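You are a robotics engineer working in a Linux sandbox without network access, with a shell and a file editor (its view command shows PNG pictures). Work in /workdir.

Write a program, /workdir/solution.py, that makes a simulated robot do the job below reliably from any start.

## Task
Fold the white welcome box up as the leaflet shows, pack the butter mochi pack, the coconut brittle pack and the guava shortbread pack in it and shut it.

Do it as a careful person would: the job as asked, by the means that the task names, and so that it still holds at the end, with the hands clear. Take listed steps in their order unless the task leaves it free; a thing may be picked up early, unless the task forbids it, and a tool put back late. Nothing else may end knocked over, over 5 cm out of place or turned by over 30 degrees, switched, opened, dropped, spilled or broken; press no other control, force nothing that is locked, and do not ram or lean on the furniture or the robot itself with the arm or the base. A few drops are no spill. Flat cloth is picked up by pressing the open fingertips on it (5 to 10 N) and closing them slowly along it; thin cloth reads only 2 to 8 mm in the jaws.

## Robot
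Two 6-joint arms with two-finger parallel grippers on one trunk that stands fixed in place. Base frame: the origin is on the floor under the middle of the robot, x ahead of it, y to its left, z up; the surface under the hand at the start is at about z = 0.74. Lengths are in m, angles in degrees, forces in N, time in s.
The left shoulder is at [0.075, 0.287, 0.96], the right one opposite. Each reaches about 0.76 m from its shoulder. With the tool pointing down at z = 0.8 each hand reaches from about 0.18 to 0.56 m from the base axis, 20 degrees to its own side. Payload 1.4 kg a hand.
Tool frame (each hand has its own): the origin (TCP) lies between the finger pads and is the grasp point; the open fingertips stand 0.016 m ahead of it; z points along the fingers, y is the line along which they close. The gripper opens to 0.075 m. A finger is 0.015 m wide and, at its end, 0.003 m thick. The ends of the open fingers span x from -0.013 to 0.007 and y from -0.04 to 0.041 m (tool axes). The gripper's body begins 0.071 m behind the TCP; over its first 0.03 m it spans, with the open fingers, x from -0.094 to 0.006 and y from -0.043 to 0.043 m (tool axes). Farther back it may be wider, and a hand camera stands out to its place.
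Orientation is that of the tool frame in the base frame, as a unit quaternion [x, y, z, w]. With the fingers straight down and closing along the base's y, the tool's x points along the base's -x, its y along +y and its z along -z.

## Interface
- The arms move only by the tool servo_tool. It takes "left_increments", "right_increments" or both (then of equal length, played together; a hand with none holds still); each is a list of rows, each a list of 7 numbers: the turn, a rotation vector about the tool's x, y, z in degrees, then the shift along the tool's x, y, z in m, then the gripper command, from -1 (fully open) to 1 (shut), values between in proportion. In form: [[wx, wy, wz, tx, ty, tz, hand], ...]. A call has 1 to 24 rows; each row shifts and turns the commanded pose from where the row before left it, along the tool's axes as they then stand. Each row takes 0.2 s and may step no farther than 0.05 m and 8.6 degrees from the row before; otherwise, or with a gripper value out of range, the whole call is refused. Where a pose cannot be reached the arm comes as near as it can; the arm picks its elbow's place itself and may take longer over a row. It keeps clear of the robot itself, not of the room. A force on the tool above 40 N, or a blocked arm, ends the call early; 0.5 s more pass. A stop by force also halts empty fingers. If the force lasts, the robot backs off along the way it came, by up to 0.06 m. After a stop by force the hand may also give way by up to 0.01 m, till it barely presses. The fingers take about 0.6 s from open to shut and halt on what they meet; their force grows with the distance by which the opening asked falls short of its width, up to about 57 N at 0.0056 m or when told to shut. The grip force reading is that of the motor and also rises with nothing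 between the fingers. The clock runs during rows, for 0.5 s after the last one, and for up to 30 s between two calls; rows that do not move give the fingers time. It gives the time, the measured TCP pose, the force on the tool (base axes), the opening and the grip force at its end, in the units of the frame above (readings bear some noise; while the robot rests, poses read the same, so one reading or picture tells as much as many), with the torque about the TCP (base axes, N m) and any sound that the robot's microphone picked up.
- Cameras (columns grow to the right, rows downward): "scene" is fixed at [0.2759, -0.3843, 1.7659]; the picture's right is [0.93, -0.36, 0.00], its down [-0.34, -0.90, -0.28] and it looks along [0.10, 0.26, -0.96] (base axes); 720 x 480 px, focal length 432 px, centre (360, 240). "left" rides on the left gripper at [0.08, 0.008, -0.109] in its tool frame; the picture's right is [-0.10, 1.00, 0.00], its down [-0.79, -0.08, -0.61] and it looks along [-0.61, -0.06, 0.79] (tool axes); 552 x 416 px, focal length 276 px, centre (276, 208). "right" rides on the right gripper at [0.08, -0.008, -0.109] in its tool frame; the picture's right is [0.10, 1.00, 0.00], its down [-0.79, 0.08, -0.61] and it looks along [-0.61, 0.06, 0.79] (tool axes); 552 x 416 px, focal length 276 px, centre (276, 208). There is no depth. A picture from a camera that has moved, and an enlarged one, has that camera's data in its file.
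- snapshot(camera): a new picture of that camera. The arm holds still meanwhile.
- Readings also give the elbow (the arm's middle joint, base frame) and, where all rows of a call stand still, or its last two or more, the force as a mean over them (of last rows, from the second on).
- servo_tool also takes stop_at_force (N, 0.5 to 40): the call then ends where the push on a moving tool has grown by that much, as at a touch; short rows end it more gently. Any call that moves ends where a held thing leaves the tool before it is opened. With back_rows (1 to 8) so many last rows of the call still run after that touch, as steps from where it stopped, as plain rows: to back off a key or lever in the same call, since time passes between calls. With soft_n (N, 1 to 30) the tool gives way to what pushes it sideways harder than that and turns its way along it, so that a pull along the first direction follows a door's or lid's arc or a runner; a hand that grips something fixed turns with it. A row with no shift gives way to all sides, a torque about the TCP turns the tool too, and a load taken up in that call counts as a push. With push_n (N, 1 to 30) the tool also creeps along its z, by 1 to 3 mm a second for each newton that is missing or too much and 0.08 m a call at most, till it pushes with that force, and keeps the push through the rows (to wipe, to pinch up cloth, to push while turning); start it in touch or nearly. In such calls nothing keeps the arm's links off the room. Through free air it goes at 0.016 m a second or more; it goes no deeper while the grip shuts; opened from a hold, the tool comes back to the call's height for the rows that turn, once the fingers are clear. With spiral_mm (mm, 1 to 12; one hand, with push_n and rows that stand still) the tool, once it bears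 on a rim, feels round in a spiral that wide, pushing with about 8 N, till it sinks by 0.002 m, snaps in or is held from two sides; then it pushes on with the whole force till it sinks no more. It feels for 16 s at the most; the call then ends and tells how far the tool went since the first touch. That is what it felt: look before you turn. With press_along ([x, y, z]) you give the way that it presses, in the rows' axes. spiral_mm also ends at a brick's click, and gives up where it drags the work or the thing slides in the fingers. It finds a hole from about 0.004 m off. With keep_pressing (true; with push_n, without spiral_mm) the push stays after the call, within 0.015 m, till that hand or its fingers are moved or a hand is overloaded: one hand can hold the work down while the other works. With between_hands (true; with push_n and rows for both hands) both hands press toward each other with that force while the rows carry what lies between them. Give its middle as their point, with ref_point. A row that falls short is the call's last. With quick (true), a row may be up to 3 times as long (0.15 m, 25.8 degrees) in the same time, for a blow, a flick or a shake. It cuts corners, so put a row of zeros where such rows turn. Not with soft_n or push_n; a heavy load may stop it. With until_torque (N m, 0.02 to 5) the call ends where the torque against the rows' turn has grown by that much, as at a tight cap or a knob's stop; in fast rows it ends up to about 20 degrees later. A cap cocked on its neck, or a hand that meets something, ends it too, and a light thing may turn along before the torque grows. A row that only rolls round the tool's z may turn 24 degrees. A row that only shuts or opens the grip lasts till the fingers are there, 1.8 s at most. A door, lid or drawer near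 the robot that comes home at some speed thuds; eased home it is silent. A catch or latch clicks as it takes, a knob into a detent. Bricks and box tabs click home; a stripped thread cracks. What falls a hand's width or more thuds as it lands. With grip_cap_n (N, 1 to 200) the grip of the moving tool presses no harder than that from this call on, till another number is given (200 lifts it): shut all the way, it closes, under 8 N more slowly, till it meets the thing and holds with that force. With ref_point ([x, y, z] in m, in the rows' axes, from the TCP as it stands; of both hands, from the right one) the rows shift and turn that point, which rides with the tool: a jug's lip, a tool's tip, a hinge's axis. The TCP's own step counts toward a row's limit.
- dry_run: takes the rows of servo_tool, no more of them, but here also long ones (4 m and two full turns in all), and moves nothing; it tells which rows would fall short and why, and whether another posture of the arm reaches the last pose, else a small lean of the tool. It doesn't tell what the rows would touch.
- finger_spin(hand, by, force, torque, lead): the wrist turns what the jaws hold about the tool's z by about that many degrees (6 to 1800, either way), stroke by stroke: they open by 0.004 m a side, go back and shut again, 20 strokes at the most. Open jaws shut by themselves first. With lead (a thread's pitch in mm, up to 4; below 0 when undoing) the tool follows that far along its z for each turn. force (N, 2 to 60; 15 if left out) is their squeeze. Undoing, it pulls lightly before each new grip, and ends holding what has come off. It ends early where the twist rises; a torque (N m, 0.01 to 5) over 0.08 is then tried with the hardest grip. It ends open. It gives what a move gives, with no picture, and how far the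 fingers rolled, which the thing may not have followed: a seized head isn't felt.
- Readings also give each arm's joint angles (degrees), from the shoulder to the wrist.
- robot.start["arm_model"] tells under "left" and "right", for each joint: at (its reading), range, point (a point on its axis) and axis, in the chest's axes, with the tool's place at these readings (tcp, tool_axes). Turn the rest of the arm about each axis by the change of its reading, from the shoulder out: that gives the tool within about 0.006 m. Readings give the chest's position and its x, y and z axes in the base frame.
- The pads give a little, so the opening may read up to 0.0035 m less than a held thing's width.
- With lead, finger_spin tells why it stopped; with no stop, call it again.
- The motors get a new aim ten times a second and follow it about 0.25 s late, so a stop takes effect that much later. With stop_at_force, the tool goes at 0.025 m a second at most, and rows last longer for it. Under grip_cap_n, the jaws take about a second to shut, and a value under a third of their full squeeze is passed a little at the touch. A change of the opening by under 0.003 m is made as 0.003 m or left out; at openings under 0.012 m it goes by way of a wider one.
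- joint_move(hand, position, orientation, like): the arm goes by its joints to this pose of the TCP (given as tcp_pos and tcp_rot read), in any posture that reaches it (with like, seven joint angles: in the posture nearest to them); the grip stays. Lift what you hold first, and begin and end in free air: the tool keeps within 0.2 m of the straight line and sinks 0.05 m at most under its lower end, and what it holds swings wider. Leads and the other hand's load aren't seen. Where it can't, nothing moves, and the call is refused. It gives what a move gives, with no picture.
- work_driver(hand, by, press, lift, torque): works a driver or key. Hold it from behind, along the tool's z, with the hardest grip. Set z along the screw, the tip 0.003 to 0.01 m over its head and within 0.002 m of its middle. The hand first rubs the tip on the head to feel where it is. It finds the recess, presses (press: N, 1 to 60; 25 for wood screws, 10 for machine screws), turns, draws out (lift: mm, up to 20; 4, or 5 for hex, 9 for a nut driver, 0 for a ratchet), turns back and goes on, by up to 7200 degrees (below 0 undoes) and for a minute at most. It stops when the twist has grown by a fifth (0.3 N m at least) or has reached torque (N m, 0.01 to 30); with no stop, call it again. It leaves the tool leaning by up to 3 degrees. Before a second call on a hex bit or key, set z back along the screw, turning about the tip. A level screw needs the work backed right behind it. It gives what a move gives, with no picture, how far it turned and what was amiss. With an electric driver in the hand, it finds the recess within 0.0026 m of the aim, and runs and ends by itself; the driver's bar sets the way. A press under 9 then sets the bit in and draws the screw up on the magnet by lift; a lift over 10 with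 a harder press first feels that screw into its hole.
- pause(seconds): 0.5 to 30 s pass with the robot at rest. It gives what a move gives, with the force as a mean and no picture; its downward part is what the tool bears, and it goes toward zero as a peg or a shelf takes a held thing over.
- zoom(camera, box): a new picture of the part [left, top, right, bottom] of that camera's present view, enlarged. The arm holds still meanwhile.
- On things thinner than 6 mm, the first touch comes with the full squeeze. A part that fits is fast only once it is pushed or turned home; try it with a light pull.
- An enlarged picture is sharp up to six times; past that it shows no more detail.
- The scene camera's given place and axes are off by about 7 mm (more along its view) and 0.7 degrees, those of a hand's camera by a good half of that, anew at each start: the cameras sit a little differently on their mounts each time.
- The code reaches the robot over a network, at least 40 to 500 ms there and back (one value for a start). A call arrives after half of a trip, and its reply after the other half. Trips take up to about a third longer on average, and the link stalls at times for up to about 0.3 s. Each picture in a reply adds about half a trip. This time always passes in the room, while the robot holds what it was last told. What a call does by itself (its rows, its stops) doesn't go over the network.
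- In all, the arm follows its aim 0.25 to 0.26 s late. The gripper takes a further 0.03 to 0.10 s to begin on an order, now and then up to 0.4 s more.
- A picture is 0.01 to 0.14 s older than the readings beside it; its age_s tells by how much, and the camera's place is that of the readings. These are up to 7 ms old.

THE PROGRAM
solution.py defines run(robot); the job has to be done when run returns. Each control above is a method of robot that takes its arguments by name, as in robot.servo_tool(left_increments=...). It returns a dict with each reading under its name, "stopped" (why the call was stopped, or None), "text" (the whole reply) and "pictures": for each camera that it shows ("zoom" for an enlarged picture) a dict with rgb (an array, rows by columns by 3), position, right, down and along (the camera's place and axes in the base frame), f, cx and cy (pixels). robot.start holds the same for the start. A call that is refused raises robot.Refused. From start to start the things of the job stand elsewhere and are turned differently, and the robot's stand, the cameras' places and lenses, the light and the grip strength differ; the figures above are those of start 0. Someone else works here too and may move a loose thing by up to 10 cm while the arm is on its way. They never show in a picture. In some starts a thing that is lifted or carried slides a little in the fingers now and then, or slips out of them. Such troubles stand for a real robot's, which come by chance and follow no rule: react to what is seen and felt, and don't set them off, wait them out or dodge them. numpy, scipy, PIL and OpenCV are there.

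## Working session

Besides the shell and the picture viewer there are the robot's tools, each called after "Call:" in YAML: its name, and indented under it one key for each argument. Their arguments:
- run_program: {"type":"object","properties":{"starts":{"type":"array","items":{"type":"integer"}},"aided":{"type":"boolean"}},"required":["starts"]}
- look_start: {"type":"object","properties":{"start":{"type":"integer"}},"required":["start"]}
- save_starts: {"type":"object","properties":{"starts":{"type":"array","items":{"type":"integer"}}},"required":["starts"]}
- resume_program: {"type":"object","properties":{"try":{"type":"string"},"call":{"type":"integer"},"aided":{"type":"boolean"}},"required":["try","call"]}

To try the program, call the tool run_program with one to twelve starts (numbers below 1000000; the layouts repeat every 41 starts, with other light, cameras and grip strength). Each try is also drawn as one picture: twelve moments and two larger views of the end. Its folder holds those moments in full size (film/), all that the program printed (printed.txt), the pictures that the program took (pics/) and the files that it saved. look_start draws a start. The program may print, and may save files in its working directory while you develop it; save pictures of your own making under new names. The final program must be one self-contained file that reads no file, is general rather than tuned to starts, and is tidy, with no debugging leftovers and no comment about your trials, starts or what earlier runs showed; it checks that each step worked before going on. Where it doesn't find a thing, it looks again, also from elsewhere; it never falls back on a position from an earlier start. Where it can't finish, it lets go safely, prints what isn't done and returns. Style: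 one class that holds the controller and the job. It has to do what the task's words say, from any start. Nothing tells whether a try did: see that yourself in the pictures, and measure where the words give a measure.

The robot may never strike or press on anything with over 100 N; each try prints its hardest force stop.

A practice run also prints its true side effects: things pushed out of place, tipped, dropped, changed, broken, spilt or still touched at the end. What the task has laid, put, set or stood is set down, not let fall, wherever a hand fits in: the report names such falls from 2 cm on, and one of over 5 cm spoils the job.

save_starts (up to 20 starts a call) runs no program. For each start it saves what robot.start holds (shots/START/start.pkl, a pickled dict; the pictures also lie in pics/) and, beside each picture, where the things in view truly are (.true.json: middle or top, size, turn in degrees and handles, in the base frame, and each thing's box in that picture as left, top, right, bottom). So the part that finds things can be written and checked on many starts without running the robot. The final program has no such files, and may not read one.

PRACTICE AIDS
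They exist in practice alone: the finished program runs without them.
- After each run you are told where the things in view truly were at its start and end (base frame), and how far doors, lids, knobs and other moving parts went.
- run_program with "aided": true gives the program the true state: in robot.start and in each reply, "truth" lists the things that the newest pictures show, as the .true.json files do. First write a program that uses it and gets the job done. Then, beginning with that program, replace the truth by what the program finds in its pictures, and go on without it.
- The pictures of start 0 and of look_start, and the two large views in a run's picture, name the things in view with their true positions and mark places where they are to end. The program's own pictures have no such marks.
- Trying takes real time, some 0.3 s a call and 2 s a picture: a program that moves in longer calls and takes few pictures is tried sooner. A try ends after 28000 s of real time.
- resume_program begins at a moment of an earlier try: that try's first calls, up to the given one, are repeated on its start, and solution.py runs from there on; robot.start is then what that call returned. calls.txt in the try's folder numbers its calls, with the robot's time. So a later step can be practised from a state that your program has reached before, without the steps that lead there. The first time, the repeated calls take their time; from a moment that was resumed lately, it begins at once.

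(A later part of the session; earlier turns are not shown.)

Call:
run_program:
  starts: [32,35,36,39,73,76,77,80,72,79,64,69]
  aided: true

```text
start 32: the program ran to its end; ended at 1962 s after 1365 calls; force stops 0; side effects: none; picture: runs/112_start32/film.png
truly, at the start (base frame, m): white welcome box middle [0.372, -0.23, 0.741], turned 171.0 degrees; butter mochi pack middle [0.335, 0.074, 0.751], turned 158.0 degrees; white welcome box inside top [0.372, -0.232, 0.743], turned 171.0 degrees; coconut brittle pack middle [0.538, 0.105, 0.749], turned -13.0 degrees; guava shortbread pack middle [0.438, 0.084, 0.75], turned -178.0 degrees; white welcome box right side middle [0.263, -0.213, 0.741], turned to 0.0 degrees (shut 90.0, open 0.0); white welcome box right front ear middle [0.281, -0.097, 0.741], turned to -0.0 degrees (shut 90.0, open 0.0); white welcome box front wall middle [0.39, -0.116, 0.741], turned to -0.0 degrees (shut 90.0, open 0.0); white welcome box wall top middle [0.395, -0.089, 0.741], turned to -0.0 degrees (shut 90.0, open 0.0); white welcome box inner wall middle [0.399, -0.062, 0.741], turned to 0.0 degrees (shut 90.0, open 0.0); white welcome box right back ear middle [0.245, -0.327, 0.741], turned to 0.0 degrees (shut 90.0, open 0.0); white welcome box back wall middle [0.354, -0.345, 0.741], turned to -0.0 degrees (shut 90.0, open 0.0); white welcome box left side middle [0.482, -0.248, 0.741], turned to 0.0 degrees (shut 90.0, open 0.0); white welcome box left front ear middle [0.5, -0.131, 0.741], turned to -0.0 degrees (shut 90.0, open 0.0); white welcome box left back ear middle [0.463, -0.361, 0.741], turned to 0.0 degrees (shut 90.0, open 0.0); white welcome box right lid wing middle [0.237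, -0.441, 0.741], turned to 0.0 degrees (shut 90.0, open 0.0)
truly, at the end (base frame, m): white welcome box middle [0.456, -0.099, 0.741], turned -174.0 degrees; butter mochi pack middle [0.445, -0.055, 0.754], turned 95.0 degrees; white welcome box inside top [0.456, -0.101, 0.743], turned -174.0 degrees; coconut brittle pack middle [0.449, -0.098, 0.752], turned -85.0 degrees; guava shortbread pack middle [0.451, -0.149, 0.753], turned 95.0 degrees; white welcome box right back ear middle [0.406, -0.194, 0.765], turned to 89.4 degrees (shut 90.0, open 0.0); white welcome box back wall middle [0.465, -0.192, 0.766], turned to 87.4 degrees (shut 90.0, open 0.0); white welcome box right lid wing middle [0.376, -0.112, 0.771], turned to 95.3 degrees (shut 90.0, open 0.0); white welcome box right side middle [0.37, -0.108, 0.766], turned to 90.0 degrees (shut 90.0, open 0.0); red syrup bottle middle [0.51, -0.665, 0.803], turned -94.0 degrees; white welcome box lid middle [0.456, -0.107, 0.789], turned to 92.7 degrees (shut 90.0, open 0.0); white welcome box left back ear middle [0.524, -0.181, 0.765], turned to 89.4 degrees (shut 90.0, open 0.0)
truly, parts that move: white welcome box right side turns from 90 (shut) to 0 (open) degrees: 0 at the start, 0 to 160.5 on the way, 90 at the end; white welcome box right front ear turns from 90 (shut) to 0 (open) degrees: -0 at the start, -77.5 to 155.3 on the way, 89.6 at the end; white welcome box front wall turns from 90 (shut) to 0 (open) degrees: -0 at the start, -0 to 90.7 on the way, 89.4 at the end; white welcome box wall top turns from 90 (shut) to 0 (open) degrees: -0 at the start, -0.1 to 97.7 on the way, 92.3 at the end; white welcome box inner wall turns from 90 (shut) to 0 (open) degrees: 0 at the start, -0.1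 to 110.1 on the way, 86.8 at the end; white welcome box right back ear turns from 90 (shut) to 0 (open) degrees: 0 at the start, -77.4 to 157.7 on the way, 89.4 at the end; white welcome box back wall turns from 90 (shut) to 0 (open) degrees: -0 at the start, -0.7 to 90.5 on the way, 87.4 at the end; white welcome box left side turns from 90 (shut) to 0 (open) degrees: 0 at the start, 0 to 161.6 on the way, 90 at the end
get_bearings@48 fold_sides@418 square_sides@530 fold_ears@639 reach_under@666 roll_front@742 pack@856 fold_flap@933 fold_wings@1272 shut@1365
 [1365] t1962 [0.456, -0.099] -174.0  bw=87 fw=89 iw=87 lbe=89 lfe=90 llw=96 ls=90 l=93 lf=87 rbe=89 rfe=90 rlw=95 rs=90 wt=92

start 35: the program ran to its end; ended at 195 s after 80 calls; force stops 0; side effects: none; picture: runs/112_start35/film.png
truly, at the start (base frame, m): white welcome box middle [0.483, -0.065, 0.741], turned 173.0 degrees; butter mochi pack middle [0.332, 0.226, 0.751], turned -15.0 degrees; white welcome box inside top [0.483, -0.067, 0.743], turned 173.0 degrees; coconut brittle pack middle [0.62, 0.198, 0.749], turned 4.0 degrees; guava shortbread pack middle [0.512, 0.217, 0.75], turned -58.0 degrees; white welcome box right side middle [0.373, -0.053, 0.741], turned to 0.0 degrees (shut 90.0, open 0.0); white welcome box right back ear middle [0.36, -0.167, 0.741], turned to 0.0 degrees (shut 90.0, open 0.0); white welcome box right front ear middle [0.387, 0.064, 0.741], turned to -0.0 degrees (shut 90.0, open 0.0); white welcome box back wall middle [0.47, -0.18, 0.741], turned to -0.0 degrees (shut 90.0, open 0.0); white welcome box right lid wing middle [0.357, -0.282, 0.741], turned to 0.0 degrees (shut 90.0, open 0.0); white welcome box front wall middle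 [0.497, 0.05, 0.741], turned to -0.0 degrees (shut 90.0, open 0.0); white welcome box lid middle [0.457, -0.29, 0.741], turned to 0.0 degrees (shut 90.0, open 0.0); white welcome box wall top middle [0.5, 0.077, 0.741], turned to -0.0 degrees (shut 90.0, open 0.0); white welcome box inner wall middle [0.503, 0.104, 0.741], turned to 0.0 degrees (shut 90.0, open 0.0); white welcome box left side middle [0.593, -0.078, 0.741], turned to 0.0 degrees (shut 90.0, open 0.0); white welcome box left back ear middle [0.58, -0.193, 0.741], turned to 0.0 degrees (shut 90.0, open 0.0)
truly, at the end (base frame, m): white welcome box middle [0.483, -0.065, 0.741], turned 173.0 degrees; butter mochi pack middle [0.332, 0.226, 0.751], turned -15.0 degrees; white welcome box inside top [0.483, -0.067, 0.743], turned 173.0 degrees; coconut brittle pack middle [0.62, 0.198, 0.749], turned 4.0 degrees; guava shortbread pack middle [0.512, 0.217, 0.75], turned -58.0 degrees; white welcome box right side middle [0.373, -0.053, 0.741], turned to 0.0 degrees (shut 90.0, open 0.0); white welcome box right back ear middle [0.36, -0.167, 0.741], turned to 0.0 degrees (shut 90.0, open 0.0); white welcome box right front ear middle [0.387, 0.064, 0.741], turned to -0.0 degrees (shut 90.0, open 0.0); white welcome box back wall middle [0.47, -0.18, 0.741], turned to -0.0 degrees (shut 90.0, open 0.0); white welcome box right lid wing middle [0.357, -0.282, 0.741], turned to 0.0 degrees (shut 90.0, open 0.0); white welcome box front wall middle [0.497, 0.05, 0.741], turned to -0.0 degrees (shut 90.0, open 0.0); white welcome box wall top middle [0.5, 0.077, 0.741], turned to -0.0 degrees (shut 90.0, open 0.0); white welcome box lid middle [0.457, -0.29, 0.741], turned to 0.0 degrees (shut 90.0,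 open 0.0); white welcome box inner wall middle [0.503, 0.104, 0.741], turned to 0.0 degrees (shut 90.0, open 0.0); white welcome box left side middle [0.593, -0.078, 0.741], turned to 0.0 degrees (shut 90.0, open 0.0); white welcome box left back ear middle [0.58, -0.193, 0.741], turned to 0.0 degrees (shut 90.0, open 0.0)
truly, parts that move: white welcome box right side turns from 90 (shut) to 0 (open) degrees: 0 at the start, 0 to 0 on the way, 0 at the end; white welcome box right back ear turns from 90 (shut) to 0 (open) degrees: 0 at the start, 0 to 0 on the way, 0 at the end; white welcome box right front ear turns from 90 (shut) to 0 (open) degrees: -0 at the start, -0 to -0 on the way, -0 at the end; white welcome box back wall turns from 90 (shut) to 0 (open) degrees: -0 at the start, -0 to -0 on the way, -0 at the end; white welcome box right lid wing turns from 90 (shut) to 0 (open) degrees: 0 at the start, 0 to 0 on the way, 0 at the end; white welcome box front wall turns from 90 (shut) to 0 (open) degrees: -0 at the start, -0 to -0 on the way, -0 at the end; white welcome box lid turns from 90 (shut) to 0 (open) degrees: 0 at the start, 0 to 0 on the way, 0 at the end; white welcome box wall top turns from 90 (shut) to 0 (open) degrees: -0 at the start, -0 to -0 on the way, -0 at the end
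get_bearings@47 FAIL the right hand found nothing under it
 [80] t195 [0.483, -0.065] 173.0

start 36: the program ran to its end; ended at 3038 s after 1905 calls; force stops 4, the hardest at 47 N; side effects: none; picture: runs/112_start36/film.png
truly, at the start (base frame, m): white welcome box middle [0.381, -0.139, 0.741], turned -161.0 degrees; butter mochi pack middle [0.311, 0.163, 0.751], turned 85.0 degrees; white welcome box inside top [0.382, -0.141, 0.743], turned -161.0 degrees; coconut brittle pack middle [0.525, 0.12, 0.749], turned 156.0 degrees; guava shortbread pack middle [0.307, 0.078, 0.75], turned 114.0 degrees; white welcome box right front ear middle [0.238, -0.064, 0.741], turned to -0.0 degrees (shut 90.0, open 0.0); white welcome box inner wall middle [0.326, 0.022, 0.741], turned to 0.0 degrees (shut 90.0, open 0.0); white welcome box right side middle [0.277, -0.175, 0.741], turned to 0.0 degrees (shut 90.0, open 0.0); white welcome box wall top middle [0.335, -0.004, 0.741], turned to -0.0 degrees (shut 90.0, open 0.0); white welcome box front wall middle [0.344, -0.029, 0.741], turned to -0.0 degrees (shut 90.0, open 0.0); white welcome box left front ear middle [0.447, 0.008, 0.741], turned to -0.0 degrees (shut 90.0, open 0.0); white welcome box right back ear middle [0.314, -0.284, 0.741], turned to 0.0 degrees (shut 90.0, open 0.0); white welcome box back wall middle [0.419, -0.248, 0.741], turned to -0.0 degrees (shut 90.0, open 0.0); white welcome box left side middle [0.486, -0.103, 0.741], turned to 0.0 degrees (shut 90.0, open 0.0); white welcome box left back ear middle [0.523, -0.212, 0.741], turned to 0.0 degrees (shut 90.0, open 0.0); white welcome box leaflet middle [0.704, 0.026, 0.873], turned -90.0 degrees
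truly, at the end (base frame, m): white welcome box middle [0.448, -0.074, 0.741], turned -178.0 degrees; butter mochi pack middle [0.465, -0.034, 0.754], turned -91.0 degrees; white welcome box inside top [0.448, -0.075, 0.743], turned -178.0 degrees; coconut brittle pack middle [0.46, -0.079, 0.752], turned -88.0 degrees; guava shortbread pack middle [0.453, -0.126, 0.753], turned 93.0 degrees; white welcome box left lid wing middle [0.536, -0.3, 0.76], turned to 98.1 degrees (shut 90.0, open 0.0); white welcome box lid flap middle [0.46, -0.398, 0.757], turned to 51.9 degrees (shut 90.0, open 0.0); white welcome box lid middle [0.456, -0.3, 0.741], turned to 0.0 degrees (shut 90.0, open 0.0); white welcome box right lid wing middle [0.363, -0.307, 0.757], turned to 53.9 degrees (shut 90.0, open 0.0); white welcome box left back ear middle [0.51, -0.16, 0.765], turned to 89.7 degrees (shut 90.0, open 0.0); white welcome box back wall middle [0.452, -0.189, 0.741], turned to -0.0 degrees (shut 90.0, open 0.0); white welcome box right back ear middle [0.392, -0.165, 0.765], turned to 87.5 degrees (shut 90.0, open 0.0); bamboo torch leaflet middle [0.717, -0.393, 0.873], turned 88.0 degrees; white welcome box left side middle [0.534, -0.071, 0.766], turned to 90.5 degrees (shut 90.0, open 0.0); red syrup bottle middle [0.51, -0.615, 0.803], turned -94.0 degrees; white welcome box right side middle [0.362, -0.077, 0.766], turned to 91.6 degrees (shut 90.0, open 0.0)
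truly, parts that move: white welcome box right front ear turns from 90 (shut) to 0 (open) degrees: -0 at the start, -68.4 to 158 on the way, 89.6 at the end; white welcome box inner wall turns from 90 (shut) to 0 (open) degrees: 0 at the start, 0 to 108.9 on the way, 86.2 at the end; white welcome box right side turns from 90 (shut) to 0 (open) degrees: 0 at the start, 0 to 157.7 on the way, 91.6 at the end; white welcome box wall top turns from 90 (shut) to 0 (open) degrees: -0 at the start, -0 to 98.2 on the way, 92.9 at the end; white welcome box front wall turns from 90 (shut) to 0 (open) degrees: -0 at the start, -0 to 90.8 on the way, 89.4 at the end; white welcome box left front ear turns from 90 (shut) to 0 (open) degrees: -0 at the start, -78.9 to 162.4 on the way, 89.6 at the end; white welcome box right back ear turns from 90 (shut) to 0 (open) degrees: 0 at the start, -68.3 to 154.1 on the way, 87.5 at the end; white welcome box back wall turns from 90 (shut) to 0 (open) degrees: -0 at the start, -0.3 to 8.2 on the way, -0 at the end
get_bearings@43 fold_sides@420 square_sides@560 fold_ears@672 reach_under@699 roll_front@779 pack@991 fold_flap@1072 FAIL the right lid wing would not fold up
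 [1905] t3037 [0.448, -0.074] -178.0  fw=89 iw=86 lbe=90 lfe=90 llw=98 ls=90 lf=52 rbe=88 rfe=90 rlw=54 rs=92 wt=93

start 39: the program ran to its end; ended at 835 s after 535 calls; force stops 0; side effects: wb box is still touched; picture: runs/112_start39/film.png
truly, at the start (base frame, m): white welcome box middle [0.416, -0.213, 0.741], turned 159.0 degrees; butter mochi pack middle [0.416, 0.111, 0.751], turned 86.0 degrees; white welcome box inside top [0.415, -0.214, 0.743], turned 159.0 degrees; coconut brittle pack middle [0.288, 0.004, 0.749], turned -131.0 degrees; guava shortbread pack middle [0.477, 0.033, 0.75], turned -90.0 degrees; white welcome box right side middle [0.313, -0.173, 0.741], turned to 0.0 degrees (shut 90.0, open 0.0); white welcome box right back ear middle [0.272, -0.281, 0.741], turned to 0.0 degrees (shut 90.0, open 0.0); white welcome box right front ear middle [0.354, -0.064, 0.741], turned to -0.0 degrees (shut 90.0, open 0.0); white welcome box back wall middle [0.375, -0.321, 0.741], turned to -0.0 degrees (shut 90.0, open 0.0); white welcome box front wall middle [0.457, -0.104, 0.741], turned to -0.0 degrees (shut 90.0, open 0.0); white welcome box wall top middle [0.467, -0.079, 0.741], turned to -0.0 degrees (shut 90.0, open 0.0); white welcome box left side middle [0.519, -0.252, 0.741], turned to 0.0 degrees (shut 90.0, open 0.0); white welcome box inner wall middle [0.476, -0.054, 0.741], turned to 0.0 degrees (shut 90.0, open 0.0); white welcome box left back ear middle [0.478, -0.359, 0.741], turned to 0.0 degrees (shut 90.0, open 0.0); white welcome box left front ear middle [0.561, -0.142, 0.741], turned to -0.0 degrees (shut 90.0, open 0.0); white welcome box right lid wing middle [0.24, -0.391, 0.741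], turned to 0.0 degrees (shut 90.0, open 0.0)
truly, at the end (base frame, m): white welcome box middle [0.393, -0.248, 0.741], turned 180.0 degrees; butter mochi pack middle [0.416, 0.111, 0.751], turned 86.0 degrees; white welcome box inside top [0.393, -0.25, 0.743], turned 180.0 degrees; coconut brittle pack middle [0.288, 0.004, 0.749], turned -131.0 degrees; guava shortbread pack middle [0.477, 0.033, 0.75], turned -90.0 degrees; white welcome box right side middle [0.308, -0.248, 0.766], turned to 94.4 degrees (shut 90.0, open 0.0); white welcome box front wall middle [0.393, -0.132, 0.742], turned to 0.0 degrees (shut 90.0, open 0.0); white welcome box right front ear middle [0.289, -0.138, 0.767], turned to -41.0 degrees (shut 90.0, open 0.0); white welcome box wall top middle [0.393, -0.105, 0.742], turned to -0.0 degrees (shut 90.0, open 0.0); white welcome box inner wall middle [0.393, -0.078, 0.742], turned to 0.0 degrees (shut 90.0, open 0.0); white welcome box left side middle [0.489, -0.248, 0.764], turned to 66.4 degrees (shut 90.0, open 0.0); white welcome box left front ear middle [0.49, -0.131, 0.763], turned to -1.3 degrees (shut 90.0, open 0.0); white welcome box right back ear middle [0.29, -0.356, 0.767], turned to -41.1 degrees (shut 90.0, open 0.0); white welcome box back wall middle [0.392, -0.364, 0.741], turned to 0.0 degrees (shut 90.0, open 0.0); white welcome box left back ear middle [0.489, -0.364, 0.763], turned to -1.3 degrees (shut 90.0, open 0.0); white welcome box lid middle [0.392, -0.474, 0.741], turned to -0.0 degrees (shut 90.0, open 0.0)
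truly, parts that move: white welcome box right side turns from 90 (shut) to 0 (open) degrees: 0 at the start, 0 to 159.8 on the way, 94.4 at the end; white welcome box right back ear turns from 90 (shut) to 0 (open) degrees: 0 at the start, -75.1 to 0 on the way, -41.1 at the end; white welcome box right front ear turns from 90 (shut) to 0 (open) degrees: -0 at the start, -75.2 to -0 on the way, -41 at the end; white welcome box back wall turns from 90 (shut) to 0 (open) degrees: -0 at the start, -0 to 0.1 on the way, 0 at the end; white welcome box front wall turns from 90 (shut) to 0 (open) degrees: -0 at the start, -0 to 0.1 on the way, 0 at the end; white welcome box wall top turns from 90 (shut) to 0 (open) degrees: -0 at the start, -0 to -0 on the way, -0 at the end; white welcome box left side turns from 90 (shut) to 0 (open) degrees: 0 at the start, 0 to 134.5 on the way, 66.4 at the end; white welcome box inner wall turns from 90 (shut) to 0 (open) degrees: 0 at the start, 0 to 0 on the way, 0 at the end
get_bearings@44 fold_sides@376 FAIL the left side would not stand square
 [535] t835 [0.393, -0.248] 180.0  ls=66 rbe=-41 rfe=-41 rs=94

start 73: the program ran to its end; ended at 2332 s after 1485 calls; force stops 2, the hardest at 46 N; side effects: none; picture: runs/112_start73/film.png
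truly, at the start (base frame, m): white welcome box middle [0.372, -0.23, 0.741], turned 171.0 degrees; butter mochi pack middle [0.335, 0.074, 0.751], turned 158.0 degrees; white welcome box inside top [0.372, -0.232, 0.743], turned 171.0 degrees; coconut brittle pack middle [0.538, 0.105, 0.749], turned -13.0 degrees; guava shortbread pack middle [0.438, 0.084, 0.75], turned -178.0 degrees; white welcome box right side middle [0.263, -0.213, 0.741], turned to 0.0 degrees (shut 90.0, open 0.0); white welcome box back wall middle [0.354, -0.345, 0.741], turned to -0.0 degrees (shut 90.0, open 0.0); white welcome box right back ear middle [0.245, -0.327, 0.741], turned to 0.0 degrees (shut 90.0, open 0.0); white welcome box front wall middle [0.39, -0.116, 0.741], turned to -0.0 degrees (shut 90.0, open 0.0); white welcome box left side middle [0.482, -0.248, 0.741], turned to 0.0 degrees (shut 90.0, open 0.0); white welcome box right front ear middle [0.281, -0.097, 0.741], turned to -0.0 degrees (shut 90.0, open 0.0); white welcome box wall top middle [0.395, -0.089, 0.741], turned to -0.0 degrees (shut 90.0, open 0.0); white welcome box left back ear middle [0.463, -0.361, 0.741], turned to 0.0 degrees (shut 90.0, open 0.0); white welcome box inner wall middle [0.399, -0.062, 0.741], turned to 0.0 degrees (shut 90.0, open 0.0); white welcome box left front ear middle [0.5, -0.131, 0.741], turned to -0.0 degrees (shut 90.0, open 0.0); white welcome box lid middle [0.337, -0.454, 0.741], turned to 0.0 degrees (shut 90.0, open 0.0)
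truly, at the end (base frame, m): white welcome box middle [0.43, -0.025, 0.741], turned -179.0 degrees; butter mochi pack middle [0.432, 0.018, 0.754], turned 91.0 degrees; white welcome box inside top [0.43, -0.027, 0.743], turned -179.0 degrees; coconut brittle pack middle [0.435, -0.026, 0.752], turned -89.0 degrees; guava shortbread pack middle [0.429, -0.07, 0.753], turned 93.0 degrees; white welcome box right back ear middle [0.373, -0.115, 0.765], turned to 89.6 degrees (shut 90.0, open 0.0); red syrup bottle middle [0.51, -0.665, 0.803], turned -94.0 degrees; white welcome box back wall middle [0.432, -0.118, 0.766], turned to 87.0 degrees (shut 90.0, open 0.0); white welcome box left back ear middle [0.491, -0.112, 0.765], turned to 89.5 degrees (shut 90.0, open 0.0); white welcome box right front ear middle [0.372, 0.062, 0.765], turned to 89.6 degrees (shut 90.0, open 0.0); white welcome box right lid wing middle [0.349, -0.03, 0.777], turned to 91.4 degrees (shut 90.0, open 0.0); white welcome box wall top middle [0.428, 0.064, 0.789], turned to 91.6 degrees (shut 90.0, open 0.0); white welcome box right side middle [0.344, -0.027, 0.766], turned to 91.6 degrees (shut 90.0, open 0.0)
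truly, parts that move: white welcome box right side turns from 90 (shut) to 0 (open) degrees: 0 at the start, 0 to 159.4 on the way, 91.6 at the end; white welcome box back wall turns from 90 (shut) to 0 (open) degrees: -0 at the start, -0.6 to 90.6 on the way, 87 at the end; white welcome box right back ear turns from 90 (shut) to 0 (open) degrees: 0 at the start, -73.9 to 160.6 on the way, 89.6 at the end; white welcome box front wall turns from 90 (shut) to 0 (open) degrees: -0 at the start, -0 to 90.9 on the way, 89.4 at the end; white welcome box left side turns from 90 (shut) to 0 (open) degrees: 0 at the start, 0 to 161.8 on the way, 91.6 at the end; white welcome box right front ear turns from 90 (shut) to 0 (open) degrees: -0 at the start, -73.9 to 157 on the way, 89.6 at the end; white welcome box wall top turns from 90 (shut) to 0 (open) degrees: -0 at the start, -0 to 98.7 on the way, 91.6 at the end; white welcome box left back ear turns from 90 (shut) to 0 (open) degrees: 0 at the start, -78.9 to 160.8 on the way, 89.5 at the end
get_bearings@48 fold_sides@385 square_sides@495 fold_ears@605 reach_under@632 roll_front@705 pack@820 fold_flap@926 fold_wings@1254 shut@1485
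 [1485] t2332 [0.43, -0.025] -179.0  bw=87 fw=89 iw=88 lbe=90 lfe=90 llw=95 ls=92 l=89 lf=90 rbe=90 rfe=90 rlw=91 rs=92 wt=92

start 76: the program ran to its end; ended at 186 s after 85 calls; force stops 1, the hardest at 40 N; side effects: wb box is still touched; picture: runs/112_start76/film.png
truly, at the start (base frame, m): white welcome box middle [0.483, -0.066, 0.741], turned 173.0 degrees; butter mochi pack middle [0.332, 0.225, 0.751], turned -15.0 degrees; white welcome box inside top [0.483, -0.067, 0.743], turned 173.0 degrees; coconut brittle pack middle [0.62, 0.198, 0.749], turned 4.0 degrees; guava shortbread pack middle [0.513, 0.217, 0.75], turned -58.0 degrees; white welcome box right front ear middle [0.387, 0.064, 0.741], turned to -0.0 degrees (shut 90.0, open 0.0); white welcome box inner wall middle [0.503, 0.103, 0.741], turned to 0.0 degrees (shut 90.0, open 0.0); white welcome box right side middle [0.373, -0.053, 0.741], turned to 0.0 degrees (shut 90.0, open 0.0); white welcome box right back ear middle [0.36, -0.167, 0.741], turned to 0.0 degrees (shut 90.0, open 0.0); white welcome box wall top middle [0.5, 0.077, 0.741], turned to -0.0 degrees (shut 90.0, open 0.0); white welcome box front wall middle [0.497, 0.049, 0.741], turned to -0.0 degrees (shut 90.0, open 0.0); white welcome box right lid wing middle [0.357, -0.282, 0.741], turned to 0.0 degrees (shut 90.0, open 0.0); white welcome box back wall middle [0.47, -0.181, 0.741], turned to -0.0 degrees (shut 90.0, open 0.0); white welcome box left front ear middle [0.607, 0.038, 0.741], turned to -0.0 degrees (shut 90.0, open 0.0); white welcome box lid middle [0.457, -0.29, 0.741], turned to 0.0 degrees (shut 90.0, open 0.0); white welcome box left side middle [0.593, -0.078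, 0.741], turned to 0.0 degrees (shut 90.0, open 0.0)
truly, at the end (base frame, m): white welcome box middle [0.491, -0.069, 0.741], turned 172.0 degrees; butter mochi pack middle [0.332, 0.225, 0.751], turned -15.0 degrees; white welcome box inside top [0.49, -0.07, 0.743], turned 172.0 degrees; coconut brittle pack middle [0.62, 0.198, 0.749], turned 4.0 degrees; guava shortbread pack middle [0.513, 0.217, 0.75], turned -58.0 degrees; white welcome box right side middle [0.381, -0.053, 0.745], turned to 7.9 degrees (shut 90.0, open 0.0); white welcome box right front ear middle [0.398, 0.063, 0.745], turned to 0.0 degrees (shut 90.0, open 0.0); white welcome box right back ear middle [0.365, -0.167, 0.745], turned to 0.0 degrees (shut 90.0, open 0.0); white welcome box front wall middle [0.507, 0.046, 0.742], turned to 0.0 degrees (shut 90.0, open 0.0); white welcome box back wall middle [0.474, -0.183, 0.742], turned to 0.0 degrees (shut 90.0, open 0.0); white welcome box wall top middle [0.511, 0.073, 0.742], turned to -0.0 degrees (shut 90.0, open 0.0); white welcome box inner wall middle [0.515, 0.1, 0.742], turned to -0.0 degrees (shut 90.0, open 0.0); white welcome box left side middle [0.6, -0.084, 0.742], turned to 0.0 degrees (shut 90.0, open 0.0); white welcome box right lid wing middle [0.359, -0.282, 0.742], turned to 0.0 degrees (shut 90.0, open 0.0); white welcome box left front ear middle [0.617, 0.032, 0.742], turned to 0.0 degrees (shut 90.0, open 0.0); white welcome box left back ear middle [0.584, -0.198, 0.742], turned to 0.0 degrees (shut 90.0, open 0.0)
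truly, parts that move: white welcome box right front ear turns from 90 (shut) to 0 (open) degrees: -0 at the start, -0 to -0 on the way, 0 at the end; white welcome box inner wall turns from 90 (shut) to 0 (open) degrees: 0 at the start, 0 to 0 on the way, -0 at the end; white welcome box right side turns from 90 (shut) to 0 (open) degrees: 0 at the start, 0 to 8.9 on the way, 7.9 at the end; white welcome box right back ear turns from 90 (shut) to 0 (open) degrees: 0 at the start, 0 to 0 on the way, 0 at the end; white welcome box wall top turns from 90 (shut) to 0 (open) degrees: -0 at the start, -0 to -0 on the way, -0 at the end; white welcome box front wall turns from 90 (shut) to 0 (open) degrees: -0 at the start, -0 to -0 on the way, 0 at the end; white welcome box right lid wing turns from 90 (shut) to 0 (open) degrees: 0 at the start, 0 to 0 on the way, 0 at the end; white welcome box back wall turns from 90 (shut) to 0 (open) degrees: -0 at the start, -0 to -0 on the way, 0 at the end
get_bearings@41 FAIL the box is not to be made out
 [85] t185 [0.491, -0.069] 172.0  rs=8

start 77: the program ran to its end; ended at 3195 s after 2222 calls; force stops 17, the hardest at 54 N; side effects: none; picture: runs/112_start77/film.png
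truly, at the start (base frame, m): white welcome box middle [0.381, -0.139, 0.741], turned -161.0 degrees; butter mochi pack middle [0.311, 0.163, 0.751], turned 85.0 degrees; white welcome box inside top [0.382, -0.141, 0.743], turned -161.0 degrees; coconut brittle pack middle [0.525, 0.12, 0.749], turned 156.0 degrees; guava shortbread pack middle [0.307, 0.078, 0.75], turned 114.0 degrees; white welcome box right side middle [0.277, -0.175, 0.741], turned to 0.0 degrees (shut 90.0, open 0.0); white welcome box back wall middle [0.419, -0.248, 0.741], turned to -0.0 degrees (shut 90.0, open 0.0); white welcome box right back ear middle [0.314, -0.284, 0.741], turned to 0.0 degrees (shut 90.0, open 0.0); white welcome box left side middle [0.486, -0.103, 0.741], turned to 0.0 degrees (shut 90.0, open 0.0); white welcome box front wall middle [0.344, -0.029, 0.741], turned to -0.0 degrees (shut 90.0, open 0.0); white welcome box right front ear middle [0.238, -0.064, 0.741], turned to -0.0 degrees (shut 90.0, open 0.0); white welcome box wall top middle [0.335, -0.004, 0.741], turned to -0.0 degrees (shut 90.0, open 0.0); white welcome box left back ear middle [0.523, -0.212, 0.741], turned to 0.0 degrees (shut 90.0, open 0.0); white welcome box inner wall middle [0.326, 0.022, 0.741], turned to 0.0 degrees (shut 90.0, open 0.0); white welcome box left front ear middle [0.447, 0.008, 0.741], turned to -0.0 degrees (shut 90.0, open 0.0); white welcome box lid middle [0.455, -0.353, 0.741], turned to 0.0 degrees (shut 90.0, open 0.0)
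truly, at the end (base frame, m): white welcome box middle [0.477, -0.068, 0.741], turned -170.0 degrees; butter mochi pack middle [0.482, -0.029, 0.754], turned -80.0 degrees; white welcome box inside top [0.477, -0.069, 0.743], turned -170.0 degrees; coconut brittle pack middle [0.493, -0.07, 0.752], turned 100.0 degrees; guava shortbread pack middle [0.503, -0.114, 0.753], turned 101.0 degrees; white welcome box left lid wing middle [0.595, -0.279, 0.76], turned to 100.5 degrees (shut 90.0, open 0.0); white welcome box lid flap middle [0.535, -0.387, 0.757], turned to 50.4 degrees (shut 90.0, open 0.0); white welcome box lid middle [0.517, -0.29, 0.741], turned to 0.0 degrees (shut 90.0, open 0.0); bamboo torch leaflet middle [0.72, -0.389, 0.873], turned 88.0 degrees; white welcome box left back ear middle [0.552, -0.148, 0.765], turned to 81.7 degrees (shut 90.0, open 0.0); white welcome box back wall middle [0.498, -0.181, 0.741], turned to -0.0 degrees (shut 90.0, open 0.0); white welcome box right lid wing middle [0.419, -0.311, 0.742], turned to 0.5 degrees (shut 90.0, open 0.0); white welcome box right back ear middle [0.433, -0.162, 0.766], turned to 95.6 degrees (shut 90.0, open 0.0); white welcome box left side middle [0.561, -0.052, 0.766], turned to 91.0 degrees (shut 90.0, open 0.0); white welcome box right side middle [0.391, -0.083, 0.766], turned to 89.5 degrees (shut 90.0, open 0.0); red syrup bottle middle [0.51, -0.615, 0.803], turned -94.0 degrees
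truly, parts that move: white welcome box right side turns from 90 (shut) to 0 (open) degrees: 0 at the start, 0 to 159.6 on the way, 89.5 at the end; white welcome box back wall turns from 90 (shut) to 0 (open) degrees: -0 at the start, -0.6 to 6.8 on the way, -0 at the end; white welcome box right back ear turns from 90 (shut) to 0 (open) degrees: 0 at the start, -74.4 to 172 on the way, 95.6 at the end; white welcome box left side turns from 90 (shut) to 0 (open) degrees: 0 at the start, 0 to 161 on the way, 91 at the end; white welcome box front wall turns from 90 (shut) to 0 (open) degrees: -0 at the start, -0 to 90.8 on the way, 89.4 at the end; white welcome box right front ear turns from 90 (shut) to 0 (open) degrees: -0 at the start, -74.4 to 156.2 on the way, 89.6 at the end; white welcome box wall top turns from 90 (shut) to 0 (open) degrees: -0 at the start, -0 to 97.9 on the way, 93.2 at the end; white welcome box left back ear turns from 90 (shut) to 0 (open) degrees: 0 at the start, -78.9 to 144.6 on the way, 81.7 at the end
get_bearings@43 fold_sides@643 square_sides@754 fold_ears@901 reach_under@928 roll_front@1005 pack@1146 fold_flap@1226 FAIL the right lid wing would not fold up
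 [2222] t3195 [0.477, -0.068] -170.0  fw=89 iw=86 lbe=82 lfe=90 llw=100 ls=91 lf=50 rbe=96 rfe=90 rs=90 wt=93

start 80: the program ran to its end; ended at 2053 s after 1193 calls; force stops 3, the hardest at 54 N; side effects: none; picture: runs/112_start80/film.png
truly, at the start (base frame, m): white welcome box middle [0.416, -0.212, 0.741], turned 159.0 degrees; butter mochi pack middle [0.416, 0.111, 0.751], turned 86.0 degrees; white welcome box inside top [0.415, -0.214, 0.743], turned 159.0 degrees; coconut brittle pack middle [0.288, 0.004, 0.749], turned -131.0 degrees; guava shortbread pack middle [0.477, 0.033, 0.75], turned -90.0 degrees; white welcome box right front ear middle [0.354, -0.063, 0.741], turned to -0.0 degrees (shut 90.0, open 0.0); white welcome box right side middle [0.313, -0.173, 0.741], turned to 0.0 degrees (shut 90.0, open 0.0); white welcome box back wall middle [0.375, -0.321, 0.741], turned to -0.0 degrees (shut 90.0, open 0.0); white welcome box right back ear middle [0.272, -0.281, 0.741], turned to 0.0 degrees (shut 90.0, open 0.0); white welcome box inner wall middle [0.476, -0.053, 0.741], turned to 0.0 degrees (shut 90.0, open 0.0); white welcome box front wall middle [0.457, -0.104, 0.741], turned to -0.0 degrees (shut 90.0, open 0.0); white welcome box wall top middle [0.467, -0.079, 0.741], turned to -0.0 degrees (shut 90.0, open 0.0); white welcome box left side middle [0.52, -0.252, 0.741], turned to 0.0 degrees (shut 90.0, open 0.0); white welcome box left back ear middle [0.478, -0.359, 0.741], turned to 0.0 degrees (shut 90.0, open 0.0); white welcome box lid middle [0.336, -0.424, 0.741], turned to 0.0 degrees (shut 90.0, open 0.0); white welcome box right lid wing middle [0.241, -0.391, 0.741], turned to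 0.0 degrees (shut 90.0, open 0.0)
truly, at the end (base frame, m): white welcome box middle [0.429, -0.124, 0.741], turned 173.0 degrees; butter mochi pack middle [0.436, -0.08, 0.754], turned 83.0 degrees; white welcome box inside top [0.429, -0.126, 0.743], turned 173.0 degrees; coconut brittle pack middle [0.43, -0.124, 0.752], turned -98.0 degrees; guava shortbread pack middle [0.423, -0.172, 0.753], turned -95.0 degrees; white welcome box right back ear middle [0.36, -0.205, 0.765], turned to 89.5 degrees (shut 90.0, open 0.0); white welcome box back wall middle [0.418, -0.216, 0.766], turned to 87.4 degrees (shut 90.0, open 0.0); white welcome box left back ear middle [0.477, -0.219, 0.765], turned to 89.4 degrees (shut 90.0, open 0.0); white welcome box right lid wing middle [0.348, -0.118, 0.771], turned to 92.6 degrees (shut 90.0, open 0.0); white welcome box right side middle [0.344, -0.114, 0.766], turned to 91.6 degrees (shut 90.0, open 0.0); white welcome box lid middle [0.428, -0.131, 0.79], turned to 92.5 degrees (shut 90.0, open 0.0); red syrup bottle middle [0.51, -0.665, 0.803], turned -94.0 degrees; white welcome box left lid wing middle [0.507, -0.137, 0.771], turned to 98.4 degrees (shut 90.0, open 0.0); white welcome box left side middle [0.515, -0.134, 0.766], turned to 90.2 degrees (shut 90.0, open 0.0)
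truly, parts that move: white welcome box right front ear turns from 90 (shut) to 0 (open) degrees: -0 at the start, -76.6 to 158.2 on the way, 89.6 at the end; white welcome box right side turns from 90 (shut) to 0 (open) degrees: 0 at the start, 0 to 160.2 on the way, 91.6 at the end; white welcome box back wall turns from 90 (shut) to 0 (open) degrees: -0 at the start, -0.6 to 90.6 on the way, 87.4 at the end; white welcome box right back ear turns from 90 (shut) to 0 (open) degrees: 0 at the start, -76.5 to 160.4 on the way, 89.5 at the end; white welcome box inner wall turns from 90 (shut) to 0 (open) degrees: 0 at the start, 0 to 109.2 on the way, 86.7 at the end; white welcome box front wall turns from 90 (shut) to 0 (open) degrees: -0 at the start, -0 to 90.7 on the way, 89.4 at the end; white welcome box wall top turns from 90 (shut) to 0 (open) degrees: -0 at the start, -0 to 97.5 on the way, 92.5 at the end; white welcome box left side turns from 90 (shut) to 0 (open) degrees: 0 at the start, 0 to 161.2 on the way, 90.2 at the end
get_bearings@44 fold_sides@309 square_sides@419 fold_ears@526 reach_under@553 roll_front@631 pack@734 fold_flap@812 fold_wings@1099 shut@1193
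 [1193] t2052 [0.429, -0.124] 173.0  bw=87 fw=89 iw=87 lbe=89 lfe=90 llw=98 ls=90 l=92 lf=87 rbe=90 rfe=90 rlw=93 rs=92 wt=92

start 72: the program ran to its end; ended at 2246 s after 1306 calls; force stops 1, the hardest at 44 N; side effects: none; picture: runs/112_start72/film.png
truly, at the start (base frame, m): white welcome box middle [0.469, -0.236, 0.741], turned -178.0 degrees; butter mochi pack middle [0.435, 0.069, 0.751], turned -76.0 degrees; white welcome box inside top [0.47, -0.238, 0.743], turned -178.0 degrees; coconut brittle pack middle [0.577, 0.065, 0.749], turned -99.0 degrees; guava shortbread pack middle [0.496, -0.006, 0.75], turned -93.0 degrees; white welcome box right front ear middle [0.355, -0.123, 0.741], turned to -0.0 degrees (shut 90.0, open 0.0); white welcome box right side middle [0.359, -0.24, 0.741], turned to 0.0 degrees (shut 90.0, open 0.0); white welcome box right back ear middle [0.363, -0.355, 0.741], turned to 0.0 degrees (shut 90.0, open 0.0); white welcome box front wall middle [0.465, -0.121, 0.741], turned to -0.0 degrees (shut 90.0, open 0.0); white welcome box wall top middle [0.464, -0.093, 0.741], turned to -0.0 degrees (shut 90.0, open 0.0); white welcome box inner wall middle [0.463, -0.066, 0.741], turned to 0.0 degrees (shut 90.0, open 0.0); white welcome box back wall middle [0.474, -0.352, 0.741], turned to -0.0 degrees (shut 90.0, open 0.0); white welcome box left front ear middle [0.576, -0.115, 0.741], turned to -0.0 degrees (shut 90.0, open 0.0); white welcome box left side middle [0.58, -0.232, 0.741], turned to 0.0 degrees (shut 90.0, open 0.0); white welcome box right lid wing middle [0.377, -0.469, 0.741], turned to 0.0 degrees (shut 90.0, open 0.0); white welcome box lid middle [0.478, -0.462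, 0.741], turned to 0.0 degrees (shut 90.0, open 0.0)
truly, at the end (base frame, m): white welcome box middle [0.438, -0.128, 0.741], turned -177.0 degrees; butter mochi pack middle [0.43, -0.082, 0.754], turned -87.0 degrees; white welcome box inside top [0.438, -0.13, 0.743], turned -177.0 degrees; coconut brittle pack middle [0.434, -0.126, 0.752], turned -88.0 degrees; guava shortbread pack middle [0.435, -0.177, 0.753], turned -87.0 degrees; white welcome box right back ear middle [0.382, -0.219, 0.766], turned to 89.4 degrees (shut 90.0, open 0.0); white welcome box back wall middle [0.442, -0.221, 0.766], turned to 87.4 degrees (shut 90.0, open 0.0); white welcome box right lid wing middle [0.357, -0.136, 0.77], turned to 91.7 degrees (shut 90.0, open 0.0); white welcome box right side middle [0.351, -0.132, 0.766], turned to 89.5 degrees (shut 90.0, open 0.0); white welcome box left back ear middle [0.501, -0.214, 0.765], turned to 89.4 degrees (shut 90.0, open 0.0); white welcome box lid middle [0.438, -0.135, 0.789], turned to 93.2 degrees (shut 90.0, open 0.0); white welcome box left lid wing middle [0.518, -0.128, 0.77], turned to 96.3 degrees (shut 90.0, open 0.0); white welcome box right front ear middle [0.377, -0.042, 0.766], turned to 89.6 degrees (shut 90.0, open 0.0); white welcome box left side middle [0.524, -0.124, 0.766], turned to 90.4 degrees (shut 90.0, open 0.0); white welcome box wall top middle [0.434, -0.04, 0.789], turned to 92.6 degrees (shut 90.0, open 0.0); white welcome box lid flap middle [0.434, -0.048, 0.768], turned to 86.4 degrees (shut 90.0, open 0.0)
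truly, parts that move: white welcome box right front ear turns from 90 (shut) to 0 (open) degrees: -0 at the start, -73.8 to 155.6 on the way, 89.6 at the end; white welcome box right side turns from 90 (shut) to 0 (open) degrees: 0 at the start, 0 to 159.4 on the way, 89.5 at the end; white welcome box right back ear turns from 90 (shut) to 0 (open) degrees: 0 at the start, -73.8 to 158.4 on the way, 89.4 at the end; white welcome box front wall turns from 90 (shut) to 0 (open) degrees: -0 at the start, -0 to 90.9 on the way, 89.4 at the end; white welcome box wall top turns from 90 (shut) to 0 (open) degrees: -0 at the start, -0 to 98.4 on the way, 92.6 at the end; white welcome box inner wall turns from 90 (shut) to 0 (open) degrees: 0 at the start, 0 to 109.9 on the way, 86.6 at the end; white welcome box back wall turns from 90 (shut) to 0 (open) degrees: -0 at the start, -0.8 to 90.6 on the way, 87.4 at the end; white welcome box left front ear turns from 90 (shut) to 0 (open) degrees: -0 at the start, -78.9 to 156.9 on the way, 89.6 at the end
get_bearings@43 fold_sides@443 square_sides@551 fold_ears@656 reach_under@683 roll_front@757 pack@882 fold_flap@957 fold_wings@1196 shut@1306
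 [1306] t2246 [0.438, -0.128] -177.0  bw=87 fw=89 iw=87 lbe=89 lfe=90 llw=96 ls=90 l=93 lf=86 rbe=89 rfe=90 rlw=92 rs=90 wt=93

start 79: the program ran to its end; ended at 1792 s after 1138 calls; force stops 0; side effects: none; picture: runs/112_start79/film.png
truly, at the start (base frame, m): white welcome box middle [0.428, -0.165, 0.741], turned -177.0 degrees; butter mochi pack middle [0.37, 0.243, 0.751], turned 86.0 degrees; white welcome box inside top [0.428, -0.167, 0.743], turned -177.0 degrees; coconut brittle pack middle [0.307, 0.096, 0.749], turned -17.0 degrees; guava shortbread pack middle [0.527, 0.131, 0.75], turned -75.0 degrees; white welcome box right side middle [0.317, -0.171, 0.741], turned to 0.0 degrees (shut 90.0, open 0.0); white welcome box right front ear middle [0.312, -0.053, 0.741], turned to -0.0 degrees (shut 90.0, open 0.0); white welcome box right back ear middle [0.323, -0.286, 0.741], turned to 0.0 degrees (shut 90.0, open 0.0); white welcome box front wall middle [0.422, -0.05, 0.741], turned to -0.0 degrees (shut 90.0, open 0.0); white welcome box wall top middle [0.421, -0.022, 0.741], turned to -0.0 degrees (shut 90.0, open 0.0); white welcome box back wall middle [0.433, -0.281, 0.741], turned to -0.0 degrees (shut 90.0, open 0.0); white welcome box inner wall middle [0.42, 0.005, 0.741], turned to 0.0 degrees (shut 90.0, open 0.0); white welcome box left side middle [0.538, -0.16, 0.741], turned to 0.0 degrees (shut 90.0, open 0.0); white welcome box right lid wing middle [0.338, -0.399, 0.741], turned to 0.0 degrees (shut 90.0, open 0.0); white welcome box left front ear middle [0.532, -0.043, 0.741], turned to -0.0 degrees (shut 90.0, open 0.0); white welcome box left back ear middle [0.543, -0.275, 0.741], turned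 to 0.0 degrees (shut 90.0, open 0.0)
truly, at the end (base frame, m): white welcome box middle [0.453, -0.084, 0.741], turned -180.0 degrees; butter mochi pack middle [0.45, -0.039, 0.754], turned 90.0 degrees; coconut brittle pack middle [0.451, -0.084, 0.752], turned -90.0 degrees; guava shortbread pack middle [0.449, -0.134, 0.753], turned -90.0 degrees; red syrup bottle middle [0.51, -0.565, 0.803], turned -94.0 degrees; white welcome box right back ear middle [0.394, -0.173, 0.765], turned to 89.4 degrees (shut 90.0, open 0.0); white welcome box back wall middle [0.454, -0.177, 0.766], turned to 87.4 degrees (shut 90.0, open 0.0); blue syrup bottle middle [0.51, -0.647, 0.803], turned -87.0 degrees; white welcome box right lid wing middle [0.373, -0.088, 0.77], turned to 95.7 degrees (shut 90.0, open 0.0); white welcome box right side middle [0.367, -0.084, 0.766], turned to 90.4 degrees (shut 90.0, open 0.0); white welcome box left back ear middle [0.513, -0.172, 0.765], turned to 89.5 degrees (shut 90.0, open 0.0); white welcome box lid middle [0.453, -0.091, 0.789], turned to 93.1 degrees (shut 90.0, open 0.0); yellow syrup bottle middle [0.51, -0.729, 0.803], turned -84.0 degrees
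truly, parts that move: white welcome box right side turns from 90 (shut) to 0 (open) degrees: 0 at the start, 0 to 158.5 on the way, 90.4 at the end; white welcome box right front ear turns from 90 (shut) to 0 (open) degrees: -0 at the start, -70.8 to 156.2 on the way, 89.6 at the end; white welcome box right back ear turns from 90 (shut) to 0 (open) degrees: 0 at the start, -70.8 to 159.3 on the way, 89.4 at the end; white welcome box front wall turns from 90 (shut) to 0 (open) degrees: -0 at the start, -0 to 90.7 on the way, 89.4 at the end; white welcome box wall top turns from 90 (shut) to 0 (open) degrees: -0 at the start, -0 to 98.1 on the way, 92.3 at the end; white welcome box back wall turns from 90 (shut) to 0 (open) degrees: -0 at the start, -0.5 to 90.6 on the way, 87.4 at the end; white welcome box inner wall turns from 90 (shut) to 0 (open) degrees: 0 at the start, 0 to 112.3 on the way, 86.9 at the end; white welcome box left side turns from 90 (shut) to 0 (open) degrees: 0 at the start, 0 to 161.5 on the way, 90.4 at the end
get_bearings@41 fold_sides@296 square_sides@403 fold_ears@512 reach_under@541 roll_front@616 pack@745 fold_flap@818 fold_wings@1046 shut@1138
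 [1138] t1792 [0.453, -0.084] -180.0  bw=87 fw=89 iw=87 lbe=90 lfe=90 llw=95 ls=90 l=93 lf=86 rbe=89 rfe=90 rlw=96 rs=90 wt=92

start 64: the program ran to its end; ended at 1942 s after 1232 calls; force stops 3, the hardest at 49 N; side effects: none; picture: runs/112_start64/film.png
truly, at the start (base frame, m): white welcome box middle [0.451, -0.177, 0.741], turned 161.0 degrees; butter mochi pack middle [0.471, 0.194, 0.751], turned -88.0 degrees; white welcome box inside top [0.451, -0.179, 0.743], turned 161.0 degrees; coconut brittle pack middle [0.605, 0.181, 0.749], turned 66.0 degrees; guava shortbread pack middle [0.415, 0.12, 0.75], turned -81.0 degrees; white welcome box right side middle [0.347, -0.141, 0.741], turned to 0.0 degrees (shut 90.0, open 0.0); white welcome box right back ear middle [0.309, -0.249, 0.741], turned to 0.0 degrees (shut 90.0, open 0.0); white welcome box right front ear middle [0.386, -0.03, 0.741], turned to -0.0 degrees (shut 90.0, open 0.0); white welcome box back wall middle [0.413, -0.287, 0.741], turned to -0.0 degrees (shut 90.0, open 0.0); white welcome box front wall middle [0.49, -0.068, 0.741], turned to -0.0 degrees (shut 90.0, open 0.0); white welcome box right lid wing middle [0.28, -0.36, 0.741], turned to 0.0 degrees (shut 90.0, open 0.0); white welcome box wall top middle [0.499, -0.042, 0.741], turned to -0.0 degrees (shut 90.0, open 0.0); white welcome box inner wall middle [0.508, -0.017, 0.741], turned to -0.0 degrees (shut 90.0, open 0.0); white welcome box lid middle [0.376, -0.391, 0.741], turned to 0.0 degrees (shut 90.0, open 0.0); white welcome box left side middle [0.555, -0.214, 0.741], turned to 0.0 degrees (shut 90.0, open 0.0); white welcome box left back ear middle [0.517, -0.323, 0.741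], turned to 0.0 degrees (shut 90.0, open 0.0)
truly, at the end (base frame, m): white welcome box middle [0.447, -0.105, 0.741], turned 173.0 degrees; butter mochi pack middle [0.457, -0.061, 0.754], turned -98.0 degrees; white welcome box inside top [0.447, -0.106, 0.743], turned 173.0 degrees; coconut brittle pack middle [0.451, -0.105, 0.752], turned 82.0 degrees; guava shortbread pack middle [0.441, -0.155, 0.753], turned -95.0 degrees; white welcome box right back ear middle [0.377, -0.185, 0.765], turned to 89.6 degrees (shut 90.0, open 0.0); white welcome box back wall middle [0.435, -0.197, 0.766], turned to 87.5 degrees (shut 90.0, open 0.0); white welcome box left back ear middle [0.494, -0.2, 0.765], turned to 89.5 degrees (shut 90.0, open 0.0); white welcome box right lid wing middle [0.366, -0.098, 0.769], turned to 92.0 degrees (shut 90.0, open 0.0); white welcome box right side middle [0.362, -0.093, 0.766], turned to 91.6 degrees (shut 90.0, open 0.0); white welcome box lid middle [0.446, -0.112, 0.788], turned to 93.6 degrees (shut 90.0, open 0.0)
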